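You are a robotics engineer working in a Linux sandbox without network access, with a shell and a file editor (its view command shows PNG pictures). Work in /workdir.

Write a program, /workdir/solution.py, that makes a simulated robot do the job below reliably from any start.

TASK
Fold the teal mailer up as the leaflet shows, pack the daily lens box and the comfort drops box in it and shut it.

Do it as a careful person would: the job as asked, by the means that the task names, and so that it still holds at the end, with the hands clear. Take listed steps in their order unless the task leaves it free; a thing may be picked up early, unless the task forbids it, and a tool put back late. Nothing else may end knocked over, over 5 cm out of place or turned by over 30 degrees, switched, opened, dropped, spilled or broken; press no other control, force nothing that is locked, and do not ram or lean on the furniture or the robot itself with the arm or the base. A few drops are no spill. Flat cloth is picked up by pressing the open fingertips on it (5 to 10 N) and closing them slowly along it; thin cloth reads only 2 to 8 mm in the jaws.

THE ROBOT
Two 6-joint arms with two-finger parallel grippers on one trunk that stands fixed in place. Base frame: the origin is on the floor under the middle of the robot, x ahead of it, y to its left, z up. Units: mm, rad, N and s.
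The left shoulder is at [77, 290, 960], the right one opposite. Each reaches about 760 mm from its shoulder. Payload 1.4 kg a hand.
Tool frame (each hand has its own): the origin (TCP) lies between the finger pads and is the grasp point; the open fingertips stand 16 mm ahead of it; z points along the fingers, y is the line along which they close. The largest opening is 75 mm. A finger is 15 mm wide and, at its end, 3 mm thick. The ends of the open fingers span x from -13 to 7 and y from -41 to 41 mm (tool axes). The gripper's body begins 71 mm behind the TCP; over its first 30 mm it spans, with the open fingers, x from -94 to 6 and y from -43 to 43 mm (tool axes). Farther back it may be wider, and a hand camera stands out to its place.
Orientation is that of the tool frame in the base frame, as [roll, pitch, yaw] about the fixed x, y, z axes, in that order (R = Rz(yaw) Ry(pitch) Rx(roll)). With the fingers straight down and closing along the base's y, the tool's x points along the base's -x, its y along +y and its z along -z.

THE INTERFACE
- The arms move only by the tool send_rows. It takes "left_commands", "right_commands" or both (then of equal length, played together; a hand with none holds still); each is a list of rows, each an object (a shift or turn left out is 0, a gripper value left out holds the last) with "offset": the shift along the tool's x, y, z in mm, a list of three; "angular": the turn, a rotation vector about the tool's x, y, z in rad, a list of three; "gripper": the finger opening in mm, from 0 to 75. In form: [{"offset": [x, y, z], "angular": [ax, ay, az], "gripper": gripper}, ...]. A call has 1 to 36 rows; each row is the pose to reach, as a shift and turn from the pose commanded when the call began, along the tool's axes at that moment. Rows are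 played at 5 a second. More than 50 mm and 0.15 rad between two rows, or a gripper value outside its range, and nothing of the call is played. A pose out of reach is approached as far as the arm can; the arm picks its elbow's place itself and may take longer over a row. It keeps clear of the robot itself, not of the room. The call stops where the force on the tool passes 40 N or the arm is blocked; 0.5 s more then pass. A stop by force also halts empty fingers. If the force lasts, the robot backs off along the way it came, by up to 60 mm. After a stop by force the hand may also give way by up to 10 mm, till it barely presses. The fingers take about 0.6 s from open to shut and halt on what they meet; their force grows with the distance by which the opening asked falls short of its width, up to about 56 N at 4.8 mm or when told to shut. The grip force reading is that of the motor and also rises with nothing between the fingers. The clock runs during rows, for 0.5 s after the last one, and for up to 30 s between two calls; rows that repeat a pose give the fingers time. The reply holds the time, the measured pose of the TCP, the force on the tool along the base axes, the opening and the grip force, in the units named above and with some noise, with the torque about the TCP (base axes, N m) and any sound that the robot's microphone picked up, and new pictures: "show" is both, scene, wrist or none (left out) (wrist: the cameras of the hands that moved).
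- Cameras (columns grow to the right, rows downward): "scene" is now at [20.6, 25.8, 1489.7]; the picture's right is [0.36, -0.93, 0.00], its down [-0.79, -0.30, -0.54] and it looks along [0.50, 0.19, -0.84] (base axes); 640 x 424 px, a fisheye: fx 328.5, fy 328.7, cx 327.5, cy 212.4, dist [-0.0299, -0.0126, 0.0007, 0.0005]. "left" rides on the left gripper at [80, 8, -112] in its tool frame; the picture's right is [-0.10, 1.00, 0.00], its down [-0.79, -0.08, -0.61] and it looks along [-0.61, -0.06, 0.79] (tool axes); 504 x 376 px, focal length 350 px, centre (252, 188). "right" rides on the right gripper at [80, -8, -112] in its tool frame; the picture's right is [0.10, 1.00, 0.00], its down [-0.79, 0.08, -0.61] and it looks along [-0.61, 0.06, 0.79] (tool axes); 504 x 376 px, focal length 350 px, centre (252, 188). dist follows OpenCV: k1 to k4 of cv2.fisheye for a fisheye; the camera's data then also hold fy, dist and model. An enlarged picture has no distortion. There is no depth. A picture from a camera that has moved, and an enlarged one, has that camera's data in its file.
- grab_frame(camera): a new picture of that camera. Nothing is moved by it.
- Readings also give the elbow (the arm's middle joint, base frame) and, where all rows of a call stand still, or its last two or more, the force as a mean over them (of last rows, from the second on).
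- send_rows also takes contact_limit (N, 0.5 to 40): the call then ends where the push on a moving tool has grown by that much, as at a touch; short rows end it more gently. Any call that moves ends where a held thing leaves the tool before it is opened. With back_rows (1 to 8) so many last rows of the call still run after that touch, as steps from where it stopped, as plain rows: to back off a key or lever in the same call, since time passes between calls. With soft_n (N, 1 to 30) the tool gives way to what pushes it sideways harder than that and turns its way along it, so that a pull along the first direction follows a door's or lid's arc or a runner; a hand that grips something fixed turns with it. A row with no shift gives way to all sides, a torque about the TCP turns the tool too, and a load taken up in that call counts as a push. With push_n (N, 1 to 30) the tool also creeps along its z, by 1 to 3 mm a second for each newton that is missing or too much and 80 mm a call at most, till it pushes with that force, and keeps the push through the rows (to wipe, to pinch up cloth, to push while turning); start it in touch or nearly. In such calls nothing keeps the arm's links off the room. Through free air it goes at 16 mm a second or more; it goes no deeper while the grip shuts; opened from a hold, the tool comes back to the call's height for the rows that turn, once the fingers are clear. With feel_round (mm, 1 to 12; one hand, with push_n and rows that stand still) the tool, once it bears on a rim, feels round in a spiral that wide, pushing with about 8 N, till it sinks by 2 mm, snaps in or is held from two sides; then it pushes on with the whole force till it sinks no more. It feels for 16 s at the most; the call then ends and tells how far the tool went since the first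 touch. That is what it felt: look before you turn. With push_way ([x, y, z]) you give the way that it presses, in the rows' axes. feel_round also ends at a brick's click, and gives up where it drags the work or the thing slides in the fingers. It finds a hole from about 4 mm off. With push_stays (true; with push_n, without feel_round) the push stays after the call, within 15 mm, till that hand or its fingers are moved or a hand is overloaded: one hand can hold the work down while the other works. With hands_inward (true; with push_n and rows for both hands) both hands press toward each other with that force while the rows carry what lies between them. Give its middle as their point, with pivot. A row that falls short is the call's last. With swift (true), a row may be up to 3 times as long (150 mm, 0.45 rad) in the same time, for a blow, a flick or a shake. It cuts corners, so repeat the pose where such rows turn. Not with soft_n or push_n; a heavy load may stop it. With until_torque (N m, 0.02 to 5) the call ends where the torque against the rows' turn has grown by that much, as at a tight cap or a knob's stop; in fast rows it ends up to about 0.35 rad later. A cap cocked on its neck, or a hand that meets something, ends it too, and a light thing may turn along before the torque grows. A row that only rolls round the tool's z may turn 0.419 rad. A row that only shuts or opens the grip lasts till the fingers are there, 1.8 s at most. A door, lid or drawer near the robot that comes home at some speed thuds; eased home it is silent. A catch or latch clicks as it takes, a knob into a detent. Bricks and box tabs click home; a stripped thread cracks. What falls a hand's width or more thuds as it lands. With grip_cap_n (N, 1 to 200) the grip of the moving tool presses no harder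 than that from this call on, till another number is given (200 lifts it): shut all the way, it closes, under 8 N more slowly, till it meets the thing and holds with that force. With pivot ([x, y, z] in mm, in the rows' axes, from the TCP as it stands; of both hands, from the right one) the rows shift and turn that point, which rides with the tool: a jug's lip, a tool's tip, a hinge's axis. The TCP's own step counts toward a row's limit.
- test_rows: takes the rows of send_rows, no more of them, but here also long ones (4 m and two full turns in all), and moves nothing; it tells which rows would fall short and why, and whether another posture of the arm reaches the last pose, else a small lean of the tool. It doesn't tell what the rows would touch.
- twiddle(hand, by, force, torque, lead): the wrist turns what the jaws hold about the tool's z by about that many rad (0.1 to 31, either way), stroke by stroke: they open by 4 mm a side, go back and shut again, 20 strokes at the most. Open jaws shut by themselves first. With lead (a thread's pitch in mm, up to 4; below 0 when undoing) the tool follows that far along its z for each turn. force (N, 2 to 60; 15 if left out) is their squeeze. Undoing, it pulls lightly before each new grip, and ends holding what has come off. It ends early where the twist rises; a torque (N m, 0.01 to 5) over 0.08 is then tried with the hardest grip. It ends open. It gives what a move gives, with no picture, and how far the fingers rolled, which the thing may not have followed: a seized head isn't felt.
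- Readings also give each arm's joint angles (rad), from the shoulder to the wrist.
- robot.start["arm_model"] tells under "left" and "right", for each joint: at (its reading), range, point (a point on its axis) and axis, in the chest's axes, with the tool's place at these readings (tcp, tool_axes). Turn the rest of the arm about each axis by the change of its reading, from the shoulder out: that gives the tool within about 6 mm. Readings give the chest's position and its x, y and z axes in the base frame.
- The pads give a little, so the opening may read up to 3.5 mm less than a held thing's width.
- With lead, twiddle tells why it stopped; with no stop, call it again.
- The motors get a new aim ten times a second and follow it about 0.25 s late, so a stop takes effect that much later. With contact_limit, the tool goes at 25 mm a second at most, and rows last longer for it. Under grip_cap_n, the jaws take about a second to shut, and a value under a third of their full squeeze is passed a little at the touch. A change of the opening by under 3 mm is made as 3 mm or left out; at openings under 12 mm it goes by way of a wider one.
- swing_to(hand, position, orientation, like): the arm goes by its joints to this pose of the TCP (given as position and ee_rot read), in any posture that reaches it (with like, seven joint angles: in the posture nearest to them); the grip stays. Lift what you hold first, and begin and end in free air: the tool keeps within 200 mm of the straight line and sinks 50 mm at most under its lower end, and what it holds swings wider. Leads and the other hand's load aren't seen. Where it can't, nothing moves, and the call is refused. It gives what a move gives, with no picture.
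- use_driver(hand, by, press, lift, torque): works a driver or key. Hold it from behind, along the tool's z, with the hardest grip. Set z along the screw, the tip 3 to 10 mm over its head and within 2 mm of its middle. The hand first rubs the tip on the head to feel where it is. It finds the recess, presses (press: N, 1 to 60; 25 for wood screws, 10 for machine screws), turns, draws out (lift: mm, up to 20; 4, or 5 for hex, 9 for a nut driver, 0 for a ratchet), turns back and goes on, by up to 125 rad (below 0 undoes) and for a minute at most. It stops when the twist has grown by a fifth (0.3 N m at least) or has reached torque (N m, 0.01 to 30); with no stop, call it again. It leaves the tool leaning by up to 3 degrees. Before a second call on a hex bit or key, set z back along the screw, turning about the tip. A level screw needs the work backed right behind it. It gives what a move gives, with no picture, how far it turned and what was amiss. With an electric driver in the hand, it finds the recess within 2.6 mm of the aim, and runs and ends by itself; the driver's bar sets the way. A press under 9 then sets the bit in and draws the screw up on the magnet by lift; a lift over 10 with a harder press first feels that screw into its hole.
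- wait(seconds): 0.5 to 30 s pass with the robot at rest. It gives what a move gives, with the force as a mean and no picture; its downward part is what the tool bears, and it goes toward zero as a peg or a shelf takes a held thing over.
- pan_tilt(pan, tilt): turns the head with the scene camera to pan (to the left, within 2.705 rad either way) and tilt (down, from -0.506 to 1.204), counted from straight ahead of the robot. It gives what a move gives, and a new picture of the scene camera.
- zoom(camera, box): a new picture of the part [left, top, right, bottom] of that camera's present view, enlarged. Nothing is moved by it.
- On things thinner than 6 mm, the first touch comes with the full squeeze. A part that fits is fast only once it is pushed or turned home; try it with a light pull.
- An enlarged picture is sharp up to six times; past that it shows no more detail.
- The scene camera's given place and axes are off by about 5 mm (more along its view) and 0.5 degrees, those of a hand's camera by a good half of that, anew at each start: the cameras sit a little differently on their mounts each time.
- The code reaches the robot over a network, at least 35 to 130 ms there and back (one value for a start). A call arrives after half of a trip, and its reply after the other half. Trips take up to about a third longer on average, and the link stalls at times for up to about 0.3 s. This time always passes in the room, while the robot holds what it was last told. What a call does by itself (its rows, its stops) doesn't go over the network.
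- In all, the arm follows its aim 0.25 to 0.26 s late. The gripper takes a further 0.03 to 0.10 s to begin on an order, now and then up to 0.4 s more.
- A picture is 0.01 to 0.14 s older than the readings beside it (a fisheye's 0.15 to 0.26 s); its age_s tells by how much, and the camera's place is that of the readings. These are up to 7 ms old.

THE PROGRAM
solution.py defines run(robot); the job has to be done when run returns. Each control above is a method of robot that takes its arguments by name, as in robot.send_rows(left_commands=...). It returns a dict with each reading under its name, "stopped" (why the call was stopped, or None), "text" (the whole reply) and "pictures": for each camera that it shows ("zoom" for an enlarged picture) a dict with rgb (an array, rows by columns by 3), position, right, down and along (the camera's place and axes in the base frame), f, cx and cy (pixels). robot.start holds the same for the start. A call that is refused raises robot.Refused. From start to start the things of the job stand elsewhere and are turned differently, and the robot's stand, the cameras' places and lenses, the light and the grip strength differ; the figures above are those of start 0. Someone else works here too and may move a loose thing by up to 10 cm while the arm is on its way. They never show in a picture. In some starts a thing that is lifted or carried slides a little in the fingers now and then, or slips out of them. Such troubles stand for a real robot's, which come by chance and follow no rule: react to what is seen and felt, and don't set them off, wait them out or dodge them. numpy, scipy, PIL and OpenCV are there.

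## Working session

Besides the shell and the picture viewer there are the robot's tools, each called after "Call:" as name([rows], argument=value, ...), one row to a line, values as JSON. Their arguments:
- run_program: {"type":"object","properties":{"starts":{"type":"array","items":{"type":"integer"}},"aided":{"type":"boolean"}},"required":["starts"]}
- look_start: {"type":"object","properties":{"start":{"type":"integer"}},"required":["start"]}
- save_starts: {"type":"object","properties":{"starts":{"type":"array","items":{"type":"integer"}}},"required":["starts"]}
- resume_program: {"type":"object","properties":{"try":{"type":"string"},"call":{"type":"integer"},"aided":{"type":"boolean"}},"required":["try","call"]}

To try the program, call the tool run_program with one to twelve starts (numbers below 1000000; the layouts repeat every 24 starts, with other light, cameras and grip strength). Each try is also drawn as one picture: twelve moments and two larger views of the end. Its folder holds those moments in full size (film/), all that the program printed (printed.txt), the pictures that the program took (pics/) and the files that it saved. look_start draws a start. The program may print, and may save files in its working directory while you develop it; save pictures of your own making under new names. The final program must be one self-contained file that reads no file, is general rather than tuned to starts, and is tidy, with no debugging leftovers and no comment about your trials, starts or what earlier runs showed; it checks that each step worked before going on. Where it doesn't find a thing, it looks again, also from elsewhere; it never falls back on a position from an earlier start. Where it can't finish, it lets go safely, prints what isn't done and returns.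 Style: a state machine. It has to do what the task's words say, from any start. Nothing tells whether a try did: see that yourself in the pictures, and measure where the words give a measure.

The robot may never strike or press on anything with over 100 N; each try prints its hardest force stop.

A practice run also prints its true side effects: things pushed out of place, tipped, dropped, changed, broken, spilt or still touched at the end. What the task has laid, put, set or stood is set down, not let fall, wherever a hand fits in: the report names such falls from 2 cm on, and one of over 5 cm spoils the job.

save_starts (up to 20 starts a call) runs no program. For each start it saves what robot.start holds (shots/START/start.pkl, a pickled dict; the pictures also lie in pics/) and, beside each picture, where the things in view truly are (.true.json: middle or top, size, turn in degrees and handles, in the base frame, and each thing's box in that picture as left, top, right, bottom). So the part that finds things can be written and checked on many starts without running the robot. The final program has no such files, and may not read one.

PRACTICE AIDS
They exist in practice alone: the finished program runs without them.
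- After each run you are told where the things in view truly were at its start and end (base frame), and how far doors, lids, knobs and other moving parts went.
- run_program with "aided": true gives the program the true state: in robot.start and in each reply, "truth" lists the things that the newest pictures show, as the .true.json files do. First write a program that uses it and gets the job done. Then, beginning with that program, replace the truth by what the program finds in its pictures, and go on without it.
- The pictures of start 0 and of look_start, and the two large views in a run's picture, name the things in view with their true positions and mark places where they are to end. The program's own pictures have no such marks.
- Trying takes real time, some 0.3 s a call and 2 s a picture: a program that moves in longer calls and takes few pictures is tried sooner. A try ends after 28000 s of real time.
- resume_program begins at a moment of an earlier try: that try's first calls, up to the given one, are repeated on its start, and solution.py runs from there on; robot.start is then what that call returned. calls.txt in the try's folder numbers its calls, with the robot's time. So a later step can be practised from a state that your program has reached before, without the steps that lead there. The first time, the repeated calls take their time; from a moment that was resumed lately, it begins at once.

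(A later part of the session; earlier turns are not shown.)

```bash
cd /workdir; cat src/40_vision.py src/45_things.py src/50_eyes.py
```

```text
# ---------------------------------------------------------------- seeing

MAP_CORNER = np.array([-120, -222])


def panel_map():
    """For each square millimetre of the flat blank, the index of its panel, or -1."""
    labels = np.full((444, 400), -1, np.int16)
    for index, panel in enumerate(PANELS.values()):
        cv2.fillPoly(labels, [np.round((panel.outline - MAP_CORNER) * 16).astype(np.int32)], index, shift=4)
    return labels


PANEL_MAP = panel_map()


def panel_at(points):
    columns, rows = np.clip(np.round(points[..., :2] - MAP_CORNER), 0, (399, 443)).astype(int).T
    return PANEL_MAP[rows, columns].T


def rim_pieces(length=6.0):
    """The panels' rims in short pieces: panel, middle, half its run, the way out, and whether it is a cut edge."""
    pieces = []
    for index, panel in enumerate(PANELS.values()):
        sense = np.sign(cv2.contourArea(panel.outline.astype(np.float32), oriented=True))
        for a, b in zip(panel.outline, np.roll(panel.outline, -1, axis=0)):
            count = max(1, round(np.linalg.norm(b - a) / length))
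            run = np.array([*(b - a) / count, 0])
            out = sense * unit(cross(run, Z))
            for middle in np.array([*a, CARD / 2]) + run * (np.arange(count)[:, None] + 0.5):
                pieces.append((index, middle, run / 2, out, panel_at(middle + 1.2 * out) in (-1, index)))
    return [np.array(column) for column in zip(*pieces)]


RIM_PANEL, RIM_MIDDLE, RIM_RUN, RIM_OUT, RIM_CUT = rim_pieces()


def sample(image, pixels):
    pixels = pixels.astype(np.float32).reshape(len(pixels), -1, 2)
    return cv2.remap(image, pixels, None, cv2.INTER_LINEAR, borderMode=cv2.BORDER_REPLICATE)


def fill(image, polygons, value):
    for polygon in np.round(np.clip(polygons, -4000, 4000) * 16).astype(np.int32):
        cv2.fillPoly(image, [polygon], value, shift=4)


class Picture:
    """A picture without distortion, with its colours taken relative to the grey table."""

    def __init__(self, data, pose):
        self.pose, self.f, self.centre = pose, data['f'], np.array([data['cx'], data['cy']])
        rgb = cv2.GaussianBlur(data['rgb'].astype(np.float32), (0, 0), 0.7)
        self.clear = np.ones(rgb.shape[:2], np.float32)
        grid = np.mgrid[0:rgb.shape[1]:8, 0:rgb.shape[0]:8].reshape(2, -1).T
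        colours, ahead = rgb[grid[:, 1], grid[:, 0]], self.on_level(grid, TABLE)[:, 0]
        grey = (colours.min(1) > 0.6 * colours.max(1)) & (colours.min(1) > 45) & (ahead > 310) & (ahead < 750)
        self.rgb = rgb / (np.median(colours[grey], axis=0) if grey.sum() > 50 else np.float32(rgb.mean()))
        red, green, blue = cv2.split(self.rgb)
        self.tint = np.minimum(green, 1.1 * blue) - red
        self.teal = np.clip((self.tint - 0.3 * green) / (green + 0.06) / 0.3, -1, 1)       # 0 where it is too dark to tell

    def project(self, points):
        local = self.pose.local(points)
        return self.centre + self.f * local[..., :2] / np.maximum(local[..., 2:], 1)

    def on_level(self, pixels, height):
        """Where the rays through some pixels come to a height."""
        rays = np.append((pixels - self.centre) / self.f, np.ones_like(pixels[..., :1]), axis=-1) @ self.pose.R.T
        return self.pose.p + rays * (height - self.pose.p[2]) / np.minimum(rays[..., 2:], -1e-3)

    def blank_out(self, centres, radii):
        """Marks what some balls may hide."""
        for pixel, depth, radius in zip(self.project(centres), self.pose.local(centres)[:, 2], radii):
            if depth > 2 * radius + 10:
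                cv2.circle(self.clear, pixel.astype(int).tolist(), int(self.f * (radius + 8) / depth), 0, -1)


class Sight:
    """How the mailer would look in a picture: teal but for its cut edges."""

    def __init__(self, mailer, picture):
        self.picture, self.frames = picture, list(mailer.frames().values())
        self.origins, self.axes = (np.array(column) for column in zip(*self.frames))
        self.middle, self.run, self.out, self.normal = (
            np.einsum('nij,nj->ni', self.axes[RIM_PANEL], vectors) for vectors in (RIM_MIDDLE, RIM_RUN, RIM_OUT, RIM_OUT * 0 + Z))
        self.middle += self.origins[RIM_PANEL]

    def in_view(self, points):
        """Which of the points on the rims no other panel hides."""
        eye = self.picture.pose.p
        eyes, rays = ((eye - self.origins)[:, None] @ self.axes), (points - eye) @ self.axes
        share = (CARD / 2 - eyes[..., 2]) / np.where(rays[..., 2] == 0, 1e-9, rays[..., 2])
        panels = np.arange(len(PANELS))[:, None]
        crossed = (panel_at(eyes + rays * share[..., None]) == panels) & (share > 0) & (share < 0.996)
        return ~(crossed & (panels != RIM_PANEL)).any(0)

    def facing(self, directions):
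        return ((self.picture.pose.p - self.middle) * directions).sum(1) > 0

    def image(self):
        image = np.zeros(self.picture.teal.shape, np.float32)
        for frame, panel in zip(self.frames, PANELS.values()):
            faces = [np.insert(panel.outline, 2, level, axis=1) for level in (0, CARD)]
            fill(image, self.picture.project(frame.map(np.array(faces))), 1)
        shown = RIM_CUT & self.facing(self.out) & self.in_view(self.middle)
        sides = [self.middle + along * self.run + up * self.normal for along, up in ((1, 1), (1, -1), (-1, -1), (-1, 1))]
        fill(image, self.picture.project(np.stack(sides, axis=1)[shown]), 0)
        return image

    def borders(self):
        """Where teal should end: panels, places on the flat blank, and the way out of the teal in the picture."""
        image, picture, found = self.image(), self.picture, []
        for face in (1, -1):
            points = self.middle + face * CARD / 2 * self.normal
            pixels = picture.project(points)
            run = picture.project(points + self.run) - pixels
            length = np.linalg.norm(run, axis=1, keepdims=True) + 1e-9
            across = run[:, ::-1] * [1, -1] / length
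            step = sample(image, pixels - 1.8 * across) - sample(image, pixels + 1.8 * across)
            inside = ((pixels > 3) & (pixels < np.array(image.shape[::-1]) - 4)).all(1)
            keep = ((np.abs(step) > 0.6) & (length > 0.7) & (sample(picture.clear, pixels) > 0.99))[:, 0] & inside
            keep &= (self.facing(face * self.normal) | self.facing(self.out)) & self.in_view(points)
            found.append((RIM_PANEL[keep], RIM_MIDDLE[keep] + face * CARD / 2 * Z, (across * np.sign(step))[keep]))
        return [np.concatenate(column) for column in zip(*found)]


def nearest_fall(image, pixels, ways, reach):
    """How far along each way the image falls most steeply, and by how much."""
    offsets = np.arange(-reach - 1, reach + 1.1, 0.5)
    profiles = sample(image, pixels[:, None] + offsets[:, None] * ways[:, None])
    falls, offsets, rows = profiles[:, :-4] - profiles[:, 4:], offsets[2:-2], np.arange(len(pixels))
    best = np.clip(np.argmax(falls * (1 - 0.4 * np.abs(offsets) / reach), axis=1), 1, len(offsets) - 2)
    before, top, after = (falls[rows, best + k] for k in (-1, 0, 1))
    return offsets[best] + 0.5 * np.clip(0.5 * (before - after) / np.minimum(before - 2 * top + after, -1e-3), -1, 1), top


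def locate(mailer, picture, reach, turns):
    """The mailer slid by up to some pixels, and turned by one of some angles, to where it covers most teal."""
    def small(image):
        return cv2.resize(image, None, fx=0.25, fy=0.25, interpolation=cv2.INTER_AREA)

    evidence, choices = np.pad(small(picture.teal * picture.clear), reach // 4), []
    for angle in turns:
        turned = mailer.nudged(np.array([0, 0, 0, 0, 0, angle]))
        _, score, _, place = cv2.minMaxLoc(cv2.matchTemplate(evidence, small(Sight(turned, picture).image()), cv2.TM_CCORR))
        choices.append((score, angle, 4 * (np.array(place) - reach // 4)))
    _, angle, shift = max(choices, key=lambda choice: choice[0])
    middle = np.mean([block[0].p for block in mailer.blocks()], axis=0)
    return mailer.nudged(np.array([*picture.on_level(picture.project(middle) + shift, middle[2]) - middle, 0, 0, angle]))


def scan_creases(mailer, picture, spans):
    """Tries each crease of {name: (least, most)} over its span, in turn, and keeps the angle that fits best."""
    evidence = cv2.GaussianBlur(picture.teal * picture.clear, (0, 0), 1.5) * (800 / picture.f) ** 2
    for name, span in spans.items():
        choices = [mailer.folded({name: angle}) for angle in steps(*span, 3.5)]
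        mailer = max(choices, key=lambda choice, was=mailer.angles[name]: (
            np.vdot(Sight(choice, picture).image(), evidence) - 1.5 * abs(choice.angles[name] - was)))
    return mailer


def refine(mailer, picture, creases, leeway, reaches, sharp=False):
    """Draws the mailer's borders on to the picture's. Returns it, and the share of its borders that were found."""
    change, leeway = np.zeros(6 + len(creases)), np.array([*leeway, *[6.0] * len(creases)])
    for reach in reaches:
        panels, places, ways = Sight(mailer.nudged(change, creases), picture).borders()
        if len(panels) < 20:
            return mailer, 0.0

        def pixels(change):
            origins, axes = (np.array(column)[panels] for column in zip(*mailer.nudged(change, creases).frames().values()))
            return picture.project(origins + np.einsum('nij,nj->ni', axes, places))

        here = pixels(change)
        gaps, falls = nearest_fall(3 * picture.tint if sharp else picture.teal, here, ways, reach)
        slopes = np.column_stack([((pixels(change + 0.1 * e) - here) * ways).sum(1) / 0.1 for e in np.eye(len(change))])
        step, scale = np.zeros(len(change)), max(reach / 4, 0.7)
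        for _ in range(5):
            weights = (falls > 0.25) / (scale ** 2 + (gaps - slopes @ step) ** 2) / 4
            step = np.linalg.solve(slopes.T * weights @ slopes + np.diag(leeway ** -2.0), slopes.T * weights @ gaps - change / leeway ** 2)
        change = change + step
    return mailer.nudged(change, creases), np.mean((falls > 0.25) & (np.abs(gaps - slopes @ step) < 2))


def fit(mailer, picture, spans, leeway):
    """The mailer as a picture shows it, near its given pose and with creases within their spans, and the share found."""
    mailer = locate(mailer, picture, 24, (-3, 0, 3))
    mailer = refine(mailer, picture, [], leeway, (12, 8))[0]
    return refine(scan_creases(mailer, picture, spans), picture, list(spans), leeway, (10, 6, 4, 3, 3))


Product = namedtuple('Product', 'name size colour')
LENS = Product('daily lens box', (108, 52, 20), lambda red, green, blue: np.minimum(blue, 2 * red) - green)
DROPS = Product('comfort drops box', (90, 45, 19), lambda red, green, blue: green - np.maximum(red, blue))
PRODUCTS = (LENS, DROPS)


def print_probes(size):
    """Points on a product's coloured print, each with its share of the area as a vector square to the face."""
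    length, width, height = size
    points, areas = [], []
    for low, high, normal in (((-0.5, 0.14, 1), (0.5, 0.5, 1), Z), ((-0.5, -0.5, 1), (0.5, -0.46, 1), Z),
                              ((-0.5, -0.5, 0.64), (0.5, -0.5, 1), -Y), ((-0.5, 0.5, 0), (0.5, 0.5, 1), Y),
                              ((-0.5, -0.5, 0), (-0.5, 0.5, 1), -X), ((0.5, -0.5, 0), (0.5, 0.5, 1), X)):
        span = np.subtract(high, low) * size
        counts = np.maximum(np.round(span / 2), 1).astype(int)
        points.append(np.multiply(low, size) + (np.indices(counts).reshape(3, -1).T + 0.5) * span / counts)
        areas.append(np.tile(normal * span[span > 0].prod() / counts.prod(), (counts.prod(), 1)))
    return np.vstack(points), np.vstack(areas)


def find_product(product, picture, level=TABLE, expected=None):
    """The pose of a product that lies flat at some height, with its x along its length. None if it does not show."""
    vivid = product.colour(*cv2.split(picture.rgb)) / (picture.rgb.max(2) + 0.3)
    evidence = cv2.morphologyEx(np.clip((vivid - 0.08) / 0.08, -1, 1), cv2.MORPH_CLOSE, np.ones((3, 3))) * picture.clear
    points, areas = print_probes(product.size)

    def shown(x):
        pose = flat(*x, level)
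        return picture.project(pose.map(points)), np.maximum(areas @ unit(pose.local(picture.pose.p)), 0)

    def cover(x):
        pixels, weights = shown(x)
        return weights @ sample(evidence, pixels)[:, 0]

    def centred(spot, yaw):
        pixels, weights = shown([*spot[:2], yaw])
        return np.array([*(2 * spot - picture.on_level(weights @ pixels / weights.sum(), spot[2]))[:2], yaw])

    _, _, stats, middles = cv2.connectedComponentsWithStats(np.uint8(evidence > 0))
    blobs, marks = (picture.on_level(pixels, level + product.size[2]) for pixels in (
        middles[1:][np.argsort(-stats[1:, cv2.CC_STAT_AREA])[:3]], np.argwhere(evidence > 0)[:, ::-1]))
    spots = [*blobs, *(marks[near].mean(0) for blob in blobs if (near := np.linalg.norm(marks - blob, axis=1) < 85).any())]
    guesses = sorted((centred(spot, yaw) for spot in spots for yaw in range(0, 360, 10)), key=cover)[-6:]
    guesses += [] if expected is None else [np.array([*expected.p[:2], yaw_of(expected)])]
    best = max((climb(cover, guess, (8, 4, 2, 1, 0.5)) for guess in guesses), key=cover, default=None)
    return flat(*best, level) if best is not None and cover(best) > 0.25 * shown(best)[1].sum() else None


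def climb(score, x, strides):
    """The nearest peak of a function, found in ever smaller strides."""
    for stride in strides:
        for _ in range(12):
            best = max([x, *(x + stride * np.eye(len(x))), *(x - stride * np.eye(len(x)))], key=score)
            if best is x:
                break
            x = best
    return x


def find_edge(picture):
    """The table's front edge, where its dark side gives way to its top, with x pointing inward. None if it does not show."""
    across, along = np.arange(205, 360, 0.5), np.arange(-260, 261, 8.0)
    grid = np.stack(np.broadcast_arrays(across[:, None], along, 0), axis=-1)
    light, choices = np.log(picture.rgb.mean(2) + 0.02), []
    for yaw in steps(-8, 8, 0.25):
        profiles = sample(light, picture.project(on_table(0, 0, yaw).map(grid)))
        rises = np.percentile(profiles[6:] - profiles[:-6], 35, axis=1)
        choices.append((rises.max(), across[np.argmax(rises) + 3], yaw))
    rise, distance, yaw = max(choices)
    return on_table(distance * cosd(yaw), distance * sind(yaw), yaw) if rise > 0.1 else None


def find_clutter(picture):
    """Blocks over everything round the work that is of a warm colour and so is neither table, mailer nor product."""
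    cells = np.array(list(combinations(range(330, 700, 30), range(-660, 661, 30), [TABLE])))
    red, _, blue = sample(cv2.blur(picture.rgb, (9, 9)), picture.project(cells))[:, 0].T
    return [(ORIGIN.shifted(cell + Z * 32), [15, 15, 32]) for cell in cells[red - blue > 0.25 * red + 0.03]]
HEAD_TILT = 1.15
VIEW_RAY = np.array([-0.42, -0.04, 0.91])       # what the left hand's camera sees above the fingers, in tool axes
VIEWS_AN_ARM = 10

# One look at the flat blank from a hand: the joints' readings, and the camera's pose in the blank's frame.
Bearing = namedtuple('Bearing', 'hand joints blank camera')


class Eyes:
    """Takes pictures and places them in the frame in which the hands work."""

    def __init__(self, rig):
        self.rig, self.robot = rig, rig.robot
        self.fix = ORIGIN       # takes the scene camera from its given pose to its true one
        self.scene = rig.take(self.robot.pan_tilt(pan=0.0, tilt=HEAD_TILT))['pictures']['scene']

    def picture(self, data, pose, masked=True):
        picture = Picture(data, pose)
        for hand in self.rig.hands.values() if masked else ():
            picture.blank_out(*arm_balls(hand.side, hand.joints(hand.pose()), max(hand.width, 0)))
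        return picture

    def from_head(self, points, margin):
        """An enlarged picture of some points and of so many mm round them."""
        scene, local = self.scene, self.fix.then(given_pose(self.scene)).local(np.reshape(points, (-1, 3)))
        sideways = np.linalg.norm(local[:, :2], axis=1, keepdims=True) + 1e-9
        pixels = [scene['cx'], scene['cy']] + scene['f'] * local[:, :2] / sideways * np.arctan2(sideways, local[:, 2:])
        middle = (pixels.min(0) + pixels.max(0)) / 2
        half = max(np.ptp(pixels, axis=0).max() / 2 + margin * scene['f'] / 750, 54)
        box = np.clip([middle - half, middle + half], 0, scene['rgb'].shape[1::-1])
        data = self.robot.zoom(camera='scene', box=box.ravel().tolist())['pictures']['zoom']
        return self.picture(data, self.fix.then(given_pose(data)))

    def overview(self):
        return self.from_head([(240, -480, TABLE), (240, 480, TABLE), (720, 0, TABLE)], 10)

    def from_hand(self, hand, masked=False):
        data = self.robot.grab_frame(camera=hand.name)['pictures'][hand.name]
        return self.picture(data, hand.pose().then(hand.mount), masked)

    def level(self, seen):
        """Corrects the scene camera so that a pose seen on the table comes to lie on it."""
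        self.fix = levelled(seen).then(seen.inverted()).then(self.fix)

    def bearing(self, hand, blank):
        """Finds the flat blank in the picture of a hand that stands still. None if it does not show well."""
        picture, leeway = self.from_hand(hand, masked=True), (25, 25, 20, 4, 4, 4)
        seen = locate(Mailer(blank), picture, 72, (-6, -3, 0, 3, 6))
        seen = refine(seen, picture, [], leeway, (24, 16, 10, 6), sharp=True)[0]
        seen, share = refine(seen, picture, [], leeway, (4, 3, 3), sharp=True)
        if share > 0.8 and len(Sight(seen, picture).borders()[0]) > 90:
            return Bearing(hand, hand.joints(hand.reading), blank, seen.pose.inverted().then(picture.pose))
        return None

    def calibrate(self, bearings):
        """Finds the joints' offsets, the cameras' mounts and the scene camera's shift that explain the bearings."""
        if min(sum(bearing.hand is hand for bearing in bearings) for hand in self.rig.hands.values()) < 6:
            raise Trouble('the hands\' cameras saw too little of the blank')
        first, centre = {hand: 12 * i for i, hand in enumerate(self.rig.hands.values())}, bearings[0].blank
        spread = np.array([*([0.03] * 6 + [3] * 3 + [0.006] * 3) * 2, 8, 8, 0.6])

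        def unpack(x, hand):
            x = x[first[hand]:]
            return x[:6], Pose(x[6:9], rotation(x[9:12])).then(hand.mount)

        def shift(x):
            return centre.then(flat(*x[24:])).then(centre.inverted())

        def misfits(x):
            rows = []
            for hand, q, blank, camera in bearings:
                offsets, mount = unpack(x, hand)
                borne, seen = forward(hand.side, q + offsets + sag(q)), shift(x).then(blank).then(camera).then(mount.inverted())
                rows.append([*borne.at(TIP) - seen.at(TIP), *200 * rotation_vector(borne.R @ seen.R.T)])
            return np.array(rows)

        x = spread * least_squares(lambda z: np.append(misfits(z * spread), 0.7 * z), np.zeros(27), loss='soft_l1').x
        if np.median(np.linalg.norm(misfits(x)[:, :3], axis=1)) > 3:
            raise Trouble('the views of the blank do not agree')
        for hand in first:
            hand.offsets, hand.mount = unpack(x, hand)
        self.fix = shift(x).then(self.fix)


def calibration_views(side, blank):
    """Poses from which a hand sees the flat blank well, with its joints set as differently as can be."""
    views = []
    for toward, tilt, camera, distance in combinations((-90, -45, 0, 90, 180), (0, 20, 35, 50), range(60, 241, 30), (280, 380)):
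        pose = placing(np.zeros(3), leaning(toward, tilt, camera), np.array([80, 8, -112]) + distance * VIEW_RAY)
        steep, pose = (pose.R @ VIEW_RAY)[2] < -0.55, pose.mirrored(side).shifted(blank.at(50, 0, 0))
        if steep and joint_margin(side, pose) > 0.15:
            centres, radii = arm_balls(side, inverse(side, pose), 0)
            low, high = (centres - radii[:, None]).min(0), (centres + radii[:, None]).max(0)
            if low[2] > TABLE + 90 and low[0] > 130 and high[0] < blank.p[0] + 230 and max(-low[1] * side, -high[1] * side) < 330 \
                    and (distances(stacked(TRUNK), centres) - radii).min() > 60:
                views.append(inverse(side, pose))
    views, chosen = np.array(views), [0]
    while len(chosen) < min(VIEWS_AN_ARM, len(views)):
        chosen.append(np.argmax(np.linalg.norm(views[:, None] - views[chosen], axis=2).min(1)))
    return [forward(side, q) for q in sorted(views[chosen], key=lambda q: q[5])]
```

```bash
cd /workdir; sed -n 1,330p src/60_job.py
```

```text
# ---------------------------------------------------------------- the job

FRONT_RIM = 117.0   # from the middle of the base to the rim of the flat front wall
BENCH_X = 385.0     # how far ahead of the robot the mailer is best worked on
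BENCH_SHIFT = 50.0  # and how far to either side it may be
OVERHANG = 29.0     # how far the blank stands out over the table's edge when it is tipped
LID_REACH = 80.0    # how far from its crease the lid is pushed

BENCH_TOLERANCES = (16, 20, 6)     # mm along and across, and degrees
EAR_FOLDED = 68.0   # from this angle on, the rising side wall takes an ear along
LATCHED = {'outer': 89.6, 'top': 81.0, 'inner': 98.3, 'front ear': 90.0, 'back ear': 90.0}
SPRUNG = {'outer': 50.0, 'top': 42.0, 'inner': 68.0}     # a rolled wall that is let go without its tabs in their slots

# How far a fit may shift (mm) and turn (degrees) the mailer.
ON_TABLE, TIPPED = (10, 10, 0.5, 0.7, 0.7, 5), (10, 10, 5, 1, 4, 5)

# How the left hand leans (toward, tilt, camera) while it pushes an ear to 0, 40, 80, 115 and 150 degrees.
EAR_LEANS = {'back': ([-89, -88, -55, -42, -34], [57, 58, 62, 62, 60], [153, 161, 182, 184, 178]),
             'front': ([-76, -76, -88, -92, -94], [50, 50, 48, 48, 47], [72, 64, 72, 87, 95])}
# The same for a wing, from -30 degrees on.
WING_LEANS = ([-91, -75, -62, -43, -22, -17], [68, 72, 71, 66, 62, 62], [162, 160, 160, 160, 160, 160])
# The angles of lid and tuck, and how far from its crease the tuck is pushed, on the lid's way down.
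LID_WAY = [(10, 68, 25), (26, 66, 28), (34, 68, 37), (38, 92, 37), (42, 116, 37), (46, 118, 37), (58, 118, 36), (67, 108, 30)]
# The tool in a product's frame: off its middle, so that the gripper's body stays over it.
GRASP = placing(np.array([-17.0, 0, 5]), leaning(0, 0, 180))


def of_side(angles, side):
    return {(name, side): angle for name, angle in angles.items()}


def back_way(angle):
    """Along the back wall from its crease, and square to its inner face, in the mailer's frame."""
    return X * cosd(angle) + Z * sind(angle), Z * cosd(angle) - X * sind(angle)


def front_way(angle):
    """Along the front wall from its crease, and square to its inner face, in the mailer's frame."""
    return Z * sind(angle) - X * cosd(angle), Z * cosd(angle) + X * sind(angle)


def outer_face(name, angles, u, v):
    """Where a place on a panel's outer face is in the mailer's frame at these angles, and which way is inward there."""
    frame = Mailer(ORIGIN, angles).frames()[name]
    return frame.at(u, v, 0), frame.R[:, 2]


def tipped_back(angle):
    """The mailer's frame, in itself, when the base is tipped up about its back crease."""
    return flat(54, 0, 0).then(Pose(np.zeros(3), turn(Y, angle))).then(flat(-54, 0, 0))


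def astride_side(u, z, lean):
    """The left hand with the left ears or the whole left wall between its fingers, which point down and to the back."""
    return placing(np.array([u, 85, z]), pointing([sind(lean), 0, -cosd(lean)], Y), (7, 0, 16))


def across_lid(tilt, lean=42):
    """Tool axes for the left hand closing across the lid's hinge, tilted toward the back and leaning inward."""
    return pointing([sind(tilt) * cosd(lean), -sind(lean), -cosd(tilt) * cosd(lean)], np.array([cosd(tilt), 0, sind(tilt)]))


class Job:
    """The steps of the job, and what is known of the things on the table."""

    def __init__(self, robot):
        self.rig = Rig(robot)
        self.eyes = Eyes(self.rig)
        self.hands = self.rig.hands
        self.mailer = None
        self.edge = self.bench = None   # the table's edge in front of the work, and where the mailer is best worked on
        self.clutter = []
        self.free = []                  # the creases that have been folded and are not held by anything
        self.former = {}                # the angles that the creases last worked on had before
        self.latched = []               # the sides whose walls are held by their tabs
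        self.lying = {}                 # the poses of the products on the table
        self.packed = []
        self.carried = None             # the hand that holds a product, and the way back to where it was
        self.misses = 0                 # how often the tuck has gone down outside the front wall

    # ------------------------------------------------------------ looking

    def expect(self, angles):
        """Notes where some creases will come to rest if the work on them goes well."""
        self.former.update({name: self.mailer.angles[name] for name in angles if name not in self.former})
        self.free += [name for name in angles if name not in self.free]
        self.mailer = self.mailer.folded(angles)

    def lock(self, angles):
        """Notes that some creases are held at these angles."""
        self.mailer = self.mailer.folded(angles)
        self.free = [name for name in self.free if name not in angles]
        self.former = {name: angle for name, angle in self.former.items() if name not in angles}

    def sightings(self, leeway):
        """Fits of the mailer, first where and as it should be, then as it was before, then anywhere on the table."""
        guesses = [self.mailer]
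        if self.former:
            guesses += [self.mailer.folded({name: angle + share * (self.mailer.angles[name] - angle)
                                            for name, angle in self.former.items()}) for share in (0, 0.5)]
        spans = {}
        for name in sorted(self.free, key=list(PANELS).index):
            angles = [guess.angles[name] for guess in guesses]
            spans[name] = (min(angles) - 21, max(angles) + 21)
        picture = self.eyes.from_head(np.vstack([guess.corners() for guess in guesses]), 35)
        for guess in guesses:
            yield fit(guess, picture, spans, leeway)
        overview = self.eyes.overview()
        for guess in guesses:
            guess = locate(guess, overview, 160, steps(-60, 60, 5))
            yield fit(guess, self.eyes.from_head(guess.corners(), 35), spans, leeway)

    def sight(self, leeway=ON_TABLE):
        best, best_share = None, 0.0
        for seen, share in self.sightings(leeway):
            if share > best_share:
                best, best_share = seen, share
            if share > 0.72:
                break
        if best_share < 0.55:
            raise Trouble('the mailer cannot be made out')
        return best

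    def look(self, leeway=ON_TABLE):
        seen = self.sight(leeway)
        self.mailer, self.former = Mailer(levelled(seen.pose), seen.angles), {}

    def confirm(self):
        """Makes sure, just before a hand touches it, that the mailer is still where it was."""
        seen = self.sight()
        distance, angle = levelled(seen.pose).gap(self.mailer.pose)
        if distance > 6 or angle > 0.05:
            self.mailer = Mailer(levelled(seen.pose), self.mailer.angles)
            raise Trouble('the mailer has been moved')

    def find(self, product):
        """Looks for a product on the table: from the head where it last lay and all over, then from the hands."""
        def pictures():
            if product in self.lying:
                yield self.eyes.from_head(self.lying[product].p, 130)
            yield self.eyes.overview()
            for side in self.hands:
                yield self.eyes.from_head([(250, 100 * side, TABLE), (600, 600 * side, TABLE)], 20)
            for hand in self.hands.values():
                yield self.eyes.from_hand(hand)
            for hand, y in combinations(self.hands.values(), (400, 120)):
                self.travel(hand, placing(np.array([350, y, TABLE + 190]), leaning(0, 15, 180)).mirrored(hand.side))
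                yield self.eyes.from_hand(hand)

        for picture in pictures():
            pose = find_product(product, picture)
            if pose is not None:
                self.lying[product] = pose
                return pose
        raise Trouble(f'the {product.name} is not to be seen')

    def take_stock(self):
        """With the hands out of the way, finds the mailer and the products that are yet to be packed."""
        self.park()
        self.look()
        for product in PRODUCTS[len(self.packed):]:
            if product is PRODUCTS[len(self.packed)] and len(self.latched) == 2 and self.lies_inside(product):
                self.packed.append(product)
                self.lying.pop(product, None)
                return
            self.find(product)

    def survey(self):
        """Finds the blank, calibrates hands and cameras on it, and finds the table's edge and what lies about."""
        rig, eyes = self.rig, self.eyes
        self.mailer, self.clutter = None, [(on_table(550, 0, 0), [300, 700, 60])]
        for hand in self.hands.values():
            rig.anchor(hand)
        self.park()
        self.mailer = locate(Mailer(on_table(450, 0, 0)), eyes.overview(), 200, steps(-90, 90, 5))
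        seen = self.sight((20, 20, 8, 0.7, 0.7, 10))
        eyes.level(seen.pose)
        self.mailer, bearings = Mailer(levelled(seen.pose)), []
        behind_blank = (on_table(self.mailer.corners()[:, 0].max() + 60, 0, 0), [50, 700, 300])
        self.clutter.append(behind_blank)
        for hand in self.hands.values():
            for pose in calibration_views(hand.side, self.mailer.pose):
                self.travel(hand, pose, 0)
                rig.go({hand: [hand.aim]}, hold=1)
                bearings.append(eyes.bearing(hand, self.mailer.pose))
            self.park(hand)
            self.confirm()
        eyes.calibrate([bearing for bearing in bearings if bearing])
        for hand in self.hands.values():
            hand.forget()
            rig.anchor(hand)
        self.look()
        self.clutter = [*find_clutter(eyes.overview()), behind_blank]
        edge = find_edge(eyes.from_head([(220, -260, TABLE), (340, 260, TABLE)], 20))
        if edge is None:
            raise Trouble('the table\'s edge is not to be seen')
        self.edge = edge.shifted(edge.R[:, 1] * (np.clip(self.mailer.pose.p[1], -BENCH_SHIFT, BENCH_SHIFT) - edge.p[1]))
        self.bench = on_table(max(BENCH_X, self.edge.p[0] + 85), self.edge.p[1], 0)

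    # ------------------------------------------------------------ moves that many steps share

    def placed(self, pose, side=1):
        """A pose given in the mailer's frame for its left half, taken to that side in the room."""
        return self.mailer.pose.then(pose.mirrored(side))

    def on_side(self, way, side):
        return Way(self.placed(way.pose, side), way.grip, self.way(way.push * [1, side, 1]))

    def way(self, *direction):
        return self.mailer.pose.R @ np.ravel(direction)

    def roomier_side(self, poses):
        """The side whose hand is freer, of its joints' limits and of the clutter, in the poses that a function gives for it."""
        def freedom(side, pose):
            if joint_margin(side, pose) < 0:
                return -100
            centres, radii = arm_balls(side, inverse(side, pose), 75)
            return min(150 * joint_margin(side, pose), (distances(stacked(self.clutter), centres) - radii).min() + 25)
        return max(self.hands, key=lambda side: min(freedom(side, pose) for pose in poses(side)))

    def travel(self, hand, pose, grip=None):
        products = [(pose.shifted(Z * product.size[2] / 2), np.divide(product.size, 2)) for product, pose in self.lying.items()]
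        self.rig.travel(hand, pose, self.clutter + products + (self.mailer.blocks() if self.mailer else []), grip)

    def park(self, *hands):
        for hand in hands or self.hands.values():
            if hand.aim.pose.gap(PARKED.mirrored(hand.side))[0] > 10:
                self.travel(hand, PARKED.mirrored(hand.side))
                self.rig.anchor(hand)

    def hover(self, hand, pose, grip, height=22):
        """Brings a hand straight over a pose."""
        self.travel(hand, pose.shifted(Z * height), grip)

    def press(self, poses, newtons):
        """Sets hovering hands {hand: pose} down and presses."""
        self.rig.go({hand: [Way(pose.shifted(Z * 5))] for hand, pose in poses.items()}, pace=12)
        self.rig.settle(*poses, tolerance=1.5)
        self.rig.go({hand: [Way(pose), Way(pose, push=-Z * newtons / 2), Way(pose, push=-Z * newtons)]
                     for hand, pose in poses.items()}, pace=4, hold=1)

    def lift(self, *hands, by=Z * 22):
        self.rig.go({hand: [Way(hand.aim.pose), Way(hand.aim.pose.shifted(by))] for hand in hands}, pace=15)

    def hold_down(self, hand, pose, grip, newtons):
        self.hover(hand, pose, grip)
        self.confirm()
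        self.press({hand: pose}, newtons)

    def pinch(self, hand):
        self.rig.settle(hand)
        self.rig.set_grip(hand, 0)
        self.note('pinched')
        self.check_pinch(hand)

    def check_pinch(self, hand):
        if hand.width < 0.8:
            raise Trouble('there is no card between the fingers')

    def back_off(self):
        """Puts down what is carried, lets go, and draws both hands straight back from wherever they are."""
        rig = self.rig
        for hand in self.hands.values():
            hand.aim = Way(hand.pose())
        if self.carried:
            (hand, way_back), self.carried = self.carried, None
            rig.follow({hand: [Way(pose) for pose in way_back]}, pace=15)
        for hand in sorted(self.hands.values(), key=Hand.gripping):
            pose = hand.pose()
            if pose.gap(PARKED.mirrored(hand.side))[0] < 30:
                continue
            rig.follow({hand: [Way(pose)]})
            if hand.gripping():
                rig.set_grip(hand, min(hand.width + 16, 75))
            retreats = [pose.shifted(by) for by in (20 * Z - 70 * pose.R[:, 2], 70 * Z, 35 * Z - 35 * pose.R[:, 2])]
            for retreat in retreats:
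                if rig.can_reach(hand, retreat):
                    rig.follow({hand: [Way(retreat)]}, pace=12)
                    break

    # ------------------------------------------------------------ placing the blank

    def near(self, goal, along, across, skew):
        """Whether the mailer is within so many mm and degrees of a pose."""
        off = goal.inverted().then(self.mailer.pose)
        return (np.abs([*off.p[:2], yaw_of(off)]) < (along, across, skew)).all()

    def drag(self, goal, *tolerances):
        """Slides the blank to a pose with a fingertip on each side wall, as upright as the arms' reach allows."""
        if self.near(goal, *tolerances):
            return
        aim, beyond = self.mailer.pose, np.zeros(3)
        choices = [touching(np.array([u, 120, CARD]), leaning(0, tilt, 180), -Z) for u, tilt in ((0, 0), (-10, 15), (-25, 25), (-35, 40))]
        spots = {hand: max((choice.mirrored(side) for choice in choices),
                           key=lambda spot: min(0.3, *(joint_margin(side, pose.then(spot)) for pose in (aim, goal))))
                 for side, hand in self.hands.items()}
        pulls = {hand: capped(goal.at(spot.at(TIP)) - aim.at(spot.at(TIP)), 2.6) - Z * 8 for hand, spot in spots.items()}
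        for hand, spot in spots.items():
            self.hover(hand, aim.then(spot), 0)
        self.confirm()
        self.press({hand: aim.then(spot) for hand, spot in spots.items()}, 8)
        for _ in range(7):
            last, aim = aim, goal.then(flat(*beyond))
            self.mailer = Mailer(goal, self.mailer.angles)
            self.rig.go({hand: [Way(last.toward(aim, share).then(spot), push=pulls[hand]) for share in (0.25, 0.5, 0.75, 1)]
                         for hand, spot in spots.items()}, pace=8, hold=1)
            self.look()
            if self.near(goal, *np.multiply(tolerances, 0.6)):
                break
            short = self.mailer.pose.inverted().then(goal)
            beyond = np.clip(beyond + [*short.p[:2], yaw_of(short)], (-35, -35, -12), (35, 35, 12))
        self.lift(*spots)
        self.look()
        if not self.near(goal, *tolerances):
            raise Trouble('the blank would not slide into place')

    def bring_to_bench(self):
        """Slides the mailer to where both hands reach all round it, by its front wall if that is up."""
        if self.mailer.angles['front'] < 60:
            self.drag(self.bench, *BENCH_TOLERANCES)
            return
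        hand = self.hands[1 if self.mailer.pose.p[1] > 0 else -1]
        self.pinch_front(hand)
        self.mailer = Mailer(self.bench, self.mailer.angles)
        self.bear_down(hand)
        self.let_go_front(hand)

    # ------------------------------------------------------------ back wall

    def under_lid(self, side, angle):
```

```bash
cd /workdir; sed -n 331,641p src/60_job.py
```

```text
        """The hand of that side with its lower finger under the lid, which lies in line with the back wall."""
        along, inward = back_way(angle)
        axes, grip = pointing([0.18, -1, -0.3], -inward), np.interp(angle, [45, 105], [75, 30])
        return self.on_side(Way(placing([54, 54, CARD / 2] + 120 * along - inward * CARD / 2, axes, (7, grip / 2, 16)), grip), side)

    def raise_back_wall(self):
        """Tips the blank over the table's edge to get a finger under the lid, then swings lid and back wall up."""
        self.drag(self.edge.shifted(self.edge.R[:, 0] * (FRONT_RIM - OVERHANG)), 5, 18, 3)
        side = self.roomier_side(lambda side: [self.under_lid(side, 7).pose.shifted(self.way(-18, 100 * side, 6))])
        rig, worker, helper = self.rig, self.hands[side], self.hands[-side]
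        tipper = self.placed(touching(np.array([-109, 25, CARD]), leaning(-140, 27, 105), -Z), -side)
        under = self.under_lid(side, 7).pose
        outside = under.shifted(self.way(-18, 100 * side, 6))
        self.park(worker)
        self.hover(helper, tipper, 0)
        self.hover(worker, outside, 75, 30)
        self.confirm()
        rig.move(helper, tipper.shifted(Z * 4), pace=10)
        rig.settle(helper)
        rig.move(helper, tipper.shifted(-Z * 4), push=-Z * 3, pace=2, hold=1)
        self.note('tipped')
        rig.go({worker: [Way(outside), Way(under)]}, pace=20)
        self.lift(helper, by=Z * 28)
        self.look(TIPPED)
        hold = self.placed(touching(np.array([-15, 30, CARD]), leaning(-32, 37, 105), -Z), -side)
        self.hover(helper, hold, 0)
        self.press({helper: hold}, 15)
        self.expect({'back': 48})
        rig.go({worker: [self.under_lid(side, angle) for angle in steps(7, 105, 5)]}, hold=3)
        self.note('rolled')
        rig.go({worker: [self.under_lid(side, angle) for angle in steps(105, 36, 5)]})
        rig.move(worker, worker.aim.pose.shifted(self.way(-18, 110 * side, 25)))
        self.lift(helper, by=self.way(-15, 0, 20))

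    def behind_lid(self, side, angle):
        """The hand of that side with its fingertips against the outer face of the lid."""
        along, inward = back_way(angle)
        spot = [54, 55, CARD / 2] + np.interp(angle, [45, 100], [115, 145]) * along - inward * CARD / 2
        return self.placed(touching(spot, leaning(-88, 62, -178), inward), side)

    def crease_back_wall(self):
        """Folds the back wall far over, so that it springs back to about upright."""
        start = self.mailer.angles['back'] - 18
        side = self.roomier_side(lambda side: [self.behind_lid(side, start).shifted(self.way(0, 100 * side, 0))])
        rig, worker, holder = self.rig, self.hands[side], self.hands[-side]
        self.hold_down(holder, self.placed(placing(np.array([0, 185, CARD]), leaning(-100, 29, -100)), -side), 75, 16)
        self.travel(worker, self.behind_lid(side, start).shifted(self.way(0, 100 * side, 0)), 0)
        rig.move(worker, self.behind_lid(side, start), pace=25)
        rig.go({worker: [Way(self.behind_lid(side, angle)) for angle in steps(start, 147, 5)]})
        self.note('over')
        self.expect({'back': 81})
        rig.wait(12)
        rig.go({worker: [Way(self.behind_lid(side, angle)) for angle in steps(147, 68, 5)]})
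        rig.move(worker, worker.aim.pose.shifted(self.way(10, 100 * side, 30)))
        self.lift(holder)

    # ------------------------------------------------------------ front wall

    def astride_front(self, side, angle, tip=0.0):
        """The hand of that side with the front wall between its fingers, while the base is tipped back by some degrees."""
        frame = Mailer(tipped_back(tip), {'front': angle}).frames()['front']
        return self.placed(frame.then(placing(np.array([-80, 42, CARD / 2]), pointing([cosd(32), -sind(32), 0], Z))), side)

    def on_back_of_blank(self, side, angle):
        """The hand of that side with its fingertips on the lid, which lies in line with the back wall."""
        along, inward = back_way(angle)
        return self.placed(touching([54, 45, CARD / 2] + 86 * along + inward * CARD / 2, leaning(-50, 35, 120), -inward), side)

    def raise_front_wall(self):
        """Presses the lid down, which lifts the front wall; then takes that and bends it up against the table."""
        side, tip = (-1 if self.mailer.pose.p[1] > 0 else 1), self.mailer.angles['back']
        rig, worker, helper = self.rig, self.hands[side], self.hands[-side]
        self.park(worker)
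        self.hover(helper, self.on_back_of_blank(-side, tip), 0)
        self.confirm()
        rig.go({helper: [Way(self.on_back_of_blank(-side, angle)) for angle in steps(tip, 6, 6)]}, pace=10)
        self.press({helper: self.on_back_of_blank(-side, 0)}, 6)
        self.note('tipped')
        astride = self.astride_front(side, 0, tip)
        blocks = Mailer(self.mailer.pose.then(tipped_back(tip)), self.mailer.angles).blocks()
        rig.travel(worker, astride.shifted(self.way(front_way(tip)[0] * 55)), self.clutter + blocks, 50)
        rig.move(worker, astride, pace=15)
        self.pinch(worker)
        self.lift(helper, by=self.way(0, -60 * side, 120))
        self.expect({'front': 48})
        rig.go({worker: [Way(self.astride_front(side, 92 * share, tip * (1 - share)), push=-Z * 6 * share) for share in steps(0, 1, 0.08)]}, hold=8)
        self.note('bent')
        rig.ease(worker, [Way(self.astride_front(side, angle)) for angle in steps(88, 58, 6)])
        rig.set_grip(worker, 40)
        self.lift(worker, by=self.way(front_way(65)[0] * 55))

    def outside_front(self, side, angle, push=0.0):
        """The hand of that side astride the front wall, its near finger against the wall's outer face."""
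        tilt, lean, grip, depth = (np.interp(angle, [30, 60, 90, 120, 145], row) for row in (
            [30, 28, 20, 15, 10], [25, 30, 34, 36, 36], [75, 75, 50, 30, 30], [18, 18, 14, 10, 9]))
        along, inward = front_way(angle)
        down = X * sind(tilt) - Z * cosd(tilt)
        axes = pointing(down * cosd(lean) - Y * sind(lean), cross(down, Y))
        rim = [-54, 22, CARD / 2] + 62 * along - inward * CARD / 2
        tip = rim + depth * (down if angle < 90 - tilt else -along)
        return self.on_side(Way(placing(tip, axes, (7, -grip / 2, 16)), grip, inward * push), side)

    def crease_front_wall(self):
        """Hooks the raised front wall and folds it far over, so that it springs back to about upright."""
        first = self.mailer.angles['front'] - 10
        side = 1 if self.mailer.pose.p[1] > 0 else -1
        rig, worker, holder = self.rig, self.hands[side], self.hands[-side]
        self.park(worker)
        self.hold_down(holder, self.placed(touching(np.array([17, 36, CARD]), leaning(-110, 39, 75), -Z), -side), 0, 25)
        hooked = self.outside_front(side, first).pose
        beside = hooked.shifted(self.way(-12, 0, 2))
        self.hover(worker, beside, 75, 35)
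        rig.go({worker: [Way(beside), Way(hooked)]}, pace=8)
        self.note('hooked')
        self.expect({'front': 90, ('front ear', 1): -9, ('front ear', -1): -9})
        rig.go({holder: [holder.aim._replace(push=self.way(-3, 0, -25))],
                worker: [self.outside_front(side, angle, min((angle - first) / 5, 4)) for angle in steps(first, first + 25, 5)]})
        rig.strive(worker, [self.outside_front(side, angle, 5) for angle in steps(first + 30, 140, 5)], 13)
        rig.strive(worker, [self.outside_front(side, angle)._replace(push=self.way(2, 0, -9)) for angle in steps(143, 150, 3)], 18)
        self.note('over')
        rig.wait(8)
        rig.ease(worker, [self.outside_front(side, angle) for angle in steps(150, 140, 4)])
        rig.go({worker: [self.outside_front(side, angle) for angle in steps(135, 75, 5)]})
        self.lift(worker, by=self.way(-10, 10 * side, 45))
        self.lift(holder, by=self.way(0, -25 * side, 25))

    # ------------------------------------------------------------ ears

    def behind_ear(self, wall, side, angle, push=0.0):
        """The hand of that side with its fingertips against the outer face of an ear, low down."""
        axes = leaning(*(np.interp(angle, [0, 40, 80, 115, 150], row) for row in EAR_LEANS[wall]))
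        end = 1 if wall == 'back' else -1
        spot, inward = outer_face((wall + ' ear', 1), {(wall + ' ear', 1): max(angle, 0), wall: 82 if end > 0 else 87}, 69.5 * end + 1.5, 119)
        spot = spot + min(angle, 0) * np.array([-0.75 * end, 0, 0]) - Y * np.interp(angle, [-25, 0], [10, 0])
        return self.on_side(Way(touching(spot, axes, inward), 0, inward * push), side)

    def pinch_front(self, hand):
        astride = self.astride_front(hand.side, min(self.mailer.angles['front'], 88))
        self.travel(hand, astride.shifted(Z * 58), 36)
        self.confirm()
        self.rig.move(hand, astride.shifted(Z * 2), pace=15)
        self.pinch(hand)

    def bear_down(self, hand):
        """Sets the pinched mailer down with its front wall upright, and presses it on the table."""
        upright = self.astride_front(hand.side, 87)
        self.check_pinch(hand)
        self.rig.go({hand: [Way(upright.shifted(Z * 3)), *(Way(upright, push=-Z * newtons) for newtons in (0, 10, 20))]}, pace=12)
        self.check_pinch(hand)

    def hold_front(self, hand):
        self.pinch_front(hand)
        self.bear_down(hand)
        self.look()

    def let_go_front(self, hand):
        self.rig.go({hand: [Way(hand.aim.pose)]})
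        self.rig.set_grip(hand, 30)
        self.lift(hand, by=Z * 58)

    def crease_ears(self, side):
        """Folds both ears of a side far in, so that they spring back to about square."""
        rig, worker, holder = self.rig, self.hands[side], self.hands[-side]
        self.hold_front(holder)
        for wall in ('back', 'front'):
            if self.mailer.angles[wall + ' ear', side] > EAR_FOLDED:
                continue
            first = min(self.mailer.angles[wall + ' ear', side], 0) - 25
            start = self.behind_ear(wall, side, first).pose
            self.travel(worker, start.shifted(self.way(0, 25 * side, 12)), 0)
            rig.move(worker, start, pace=15)
            self.expect({(wall + ' ear', side): 85})
            rig.go({worker: [self.behind_ear(wall, side, angle, np.clip(angle / 10, 0, 1.5)) for angle in steps(first, 20, 8)]})
            rig.strive(worker, [self.behind_ear(wall, side, angle, 2) for angle in steps(28, 152, 8)], 7, stride=3)
            self.note('over')
            rig.wait(6)
            rig.ease(worker, [self.behind_ear(wall, side, angle) for angle in steps(150, 60, 8)])
            self.lift(worker, by=self.way(-8, 25 * side, 25))
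        self.let_go_front(holder)

    # ------------------------------------------------------------ side walls

    def astride_back_ear(self, side, angle):
        """The hand of that side with the back ear alone between its fingers, while the back wall is at this angle."""
        return self.placed(tipped_back(90 - angle).then(astride_side(29, 25, 45)), side)

    def hold_back_ear(self, hand):
        """Takes a back ear and draws it down on the base, which sets the back wall upright."""
        rig, side, first = self.rig, hand.side, self.mailer.angles['back']
        astride = self.astride_back_ear(side, first)
        self.travel(hand, astride.shifted(-60 * astride.R[:, 2]), 36)
        rig.move(hand, astride, pace=15)
        self.pinch(hand)
        self.expect({'back': 90})
        rig.go({hand: [Way(self.astride_back_ear(side, first + share * (91 - first)), push=-Z * 10 * share) for share in steps(0, 1, 0.2)]})
        rig.move(hand, hand.aim.pose, push=-Z * 16, hold=1)

    def let_go_back_ear(self, hand):
        self.rig.go({hand: [Way(hand.aim.pose)]})
        self.rig.set_grip(hand, 24)
        self.lift(hand, by=self.way(-40, 0, 55))

    def rolling_side(self, side, fold, push=0.0):
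        """The hand of that side on a side wall whose three creases are folded by so many degrees in all."""
        inward_lean, forward_lean, u = (np.interp(fold, [20, 50, 90, 120, 200, 250], row) for row in (
            [58, 52, 22, 0, 0, 0], [0, 0, 20, 35, 35, 43], [-30, -30, -22, -14, -12, 12]))
        axes = pointing([np.tan(np.radians(forward_lean)), -np.tan(np.radians(inward_lean)), -1], Y)
        over = max(fold - 90, 0)
        top = min(0.8 * over, 88)
        angles = {('outer', 1): min(fold, 90), ('top', 1): top, ('inner', 1): over - top}
        ramp = 103 - inward_lean
        if fold < ramp:
            rim, inward = outer_face(('inner', 1), angles, u, 218)
            spot = rim - 22 * (Y * cosd(ramp) + Z * sind(ramp))
        else:
            spot, inward = outer_face(('inner', 1), angles, u, np.interp(fold, [50, 100, 150, 195, 245], [196, 196, 180, 180, 203]))
        grip = np.interp(fold, [115, 165], [0, 44]) if fold < 180 else np.interp(fold, [180, 225, 270], [106, 96, 93]) - spot[1]
        tip = (np.interp(fold, [90, 150], [1.5, 7]), -grip / 2 - np.interp(fold, [150, 210], [2.5, 0]), 16)
        return self.on_side(Way(placing(spot, axes, tip), grip, inward * push), side)

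    def round_side(self, side, angle):
        """The hand of that side wide open round a curled side wall, one finger against its outer face."""
        spot, inward = outer_face(('outer', 1), {('outer', 1): angle}, -14, 138)
        axes = pointing([np.interp(angle, [35, 90], [0.3, 0.6]), np.interp(angle, [35, 90], [-1.2, -0.55]), -1], Y)
        return self.on_side(Way(placing(spot, axes, (7, 37.5, 16)), 75, 2 * inward), side)

    def raise_flat_side(self, side):
        """Lifts the mailer to get a fingertip under a flat side wall, sets it down, and raises and curls the wall."""
        rig, worker, holder = self.rig, self.hands[side], self.hands[-side]
        under = self.rolling_side(side, 20).pose
        outside = under.shifted(self.way(0, 40 * side, 8))
        self.pinch_front(holder)
        self.hover(worker, outside, 0)
        raised = holder.aim.pose.shifted(Z * 50) if self.latched else self.astride_front(-side, 72).shifted(Z * 85)
        rig.go({holder: [Way(holder.aim.pose), Way(raised)]}, pace=15)
        self.check_pinch(holder)
        rig.go({worker: [Way(outside), Way(under)]}, pace=12)
        self.note('under')
        self.bear_down(holder)
        self.look()
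        self.expect(of_side(SPRUNG, side))
        rig.strive(worker, [self.rolling_side(side, fold, 2) for fold in steps(20, 90, 5)], 6, stride=4)
        self.note('90')
        rig.strive(worker, [self.rolling_side(side, fold, 5) for fold in steps(96, 180, 7)], 14)
        self.note('180')
        return 187

    def raise_curled_side(self, side):
        """Pushes a side wall that has sprung back upright again, and gets a fingertip on its inner half."""
        rig, worker = self.rig, self.hands[side]
        self.hold_front(self.hands[-side])
        first = self.mailer.angles['outer', side] - 10
        start = self.round_side(side, first).pose
        self.travel(worker, start.shifted(-45 * start.R[:, 2]), 75)
        rig.move(worker, start, pace=12)
        self.note('round')
        rig.strive(worker, [self.round_side(side, angle) for angle in steps(first, 90, 5)], 6, stride=4)
        self.note('90')
        rig.go({worker: [self.rolling_side(side, 195)]}, pace=6)
        self.note('195')
        return 200

    def seat_tabs(self, hand):
        """Squeezes a rolled wall until its tabs are over their slots, then leans the gripper's body on its top."""
        def astride(*place):
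            return self.placed(astride_side(*place), hand.side)

        rig = self.rig
        for z in (14, 12, 10):
            rig.move(hand, astride(16, z, 43), 30, pace=4)
            rig.set_grip(hand, 0)
            rig.wait(1)
            self.note('shut')
            if hand.width < 11:
                break
        rig.clicks = 0
        rig.set_grip(hand, 0, newtons=10)
        rig.go({hand: [Way(astride(18, 17, 47)), Way(astride(21, 21, 52))]}, pace=2, hold=1)
        for z in steps(20, 8, 1.2):
            if rig.clicks >= 2 or hand.force[2] > 31:
                break
            rig.move(hand, astride(21, z, 52), push=-Z * 8, hold=2)
        self.note('pressed')
        rig.move(hand, astride(21, 20, 52))
        rig.set_grip(hand, 30)
        return rig.clicks >= 2

    def roll_side_wall(self, side):
        """Raises a side wall, rolls its inner half over the ears and squeezes its tabs into their slots."""
        rig, worker, holder, angles = self.rig, self.hands[side], self.hands[-side], self.mailer.angles
        begun = self.raise_curled_side(side) if angles['top', side] + angles['inner', side] > 45 else self.raise_flat_side(side)
        let_go = self.let_go_front if self.latched else self.let_go_back_ear
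        if not self.latched:
            self.expect({('outer', side): 90, ('top', side): 65, ('inner', side): begun - 160})
            self.let_go_front(holder)
            self.look()
            self.hold_back_ear(holder)
            self.note('held')
            self.look()
            self.expect(of_side(SPRUNG, side))
        rig.strive(worker, [self.rolling_side(side, fold)._replace(push=-Z * 6) for fold in steps(begun, 215, 7)], 14)
        self.note('215')
        rig.ease(worker, [self.rolling_side(side, fold) for fold in steps(222, 250, 7)])
        self.note('250')
        if self.seat_tabs(worker):
            self.latched.append(side)
            self.lock(of_side(LATCHED, side))
        self.lift(worker, by=self.way(-45, 0, 65))
        let_go(holder)
        if len(self.latched) == 2:
            self.lock({'front': 90, 'back': 91})
```

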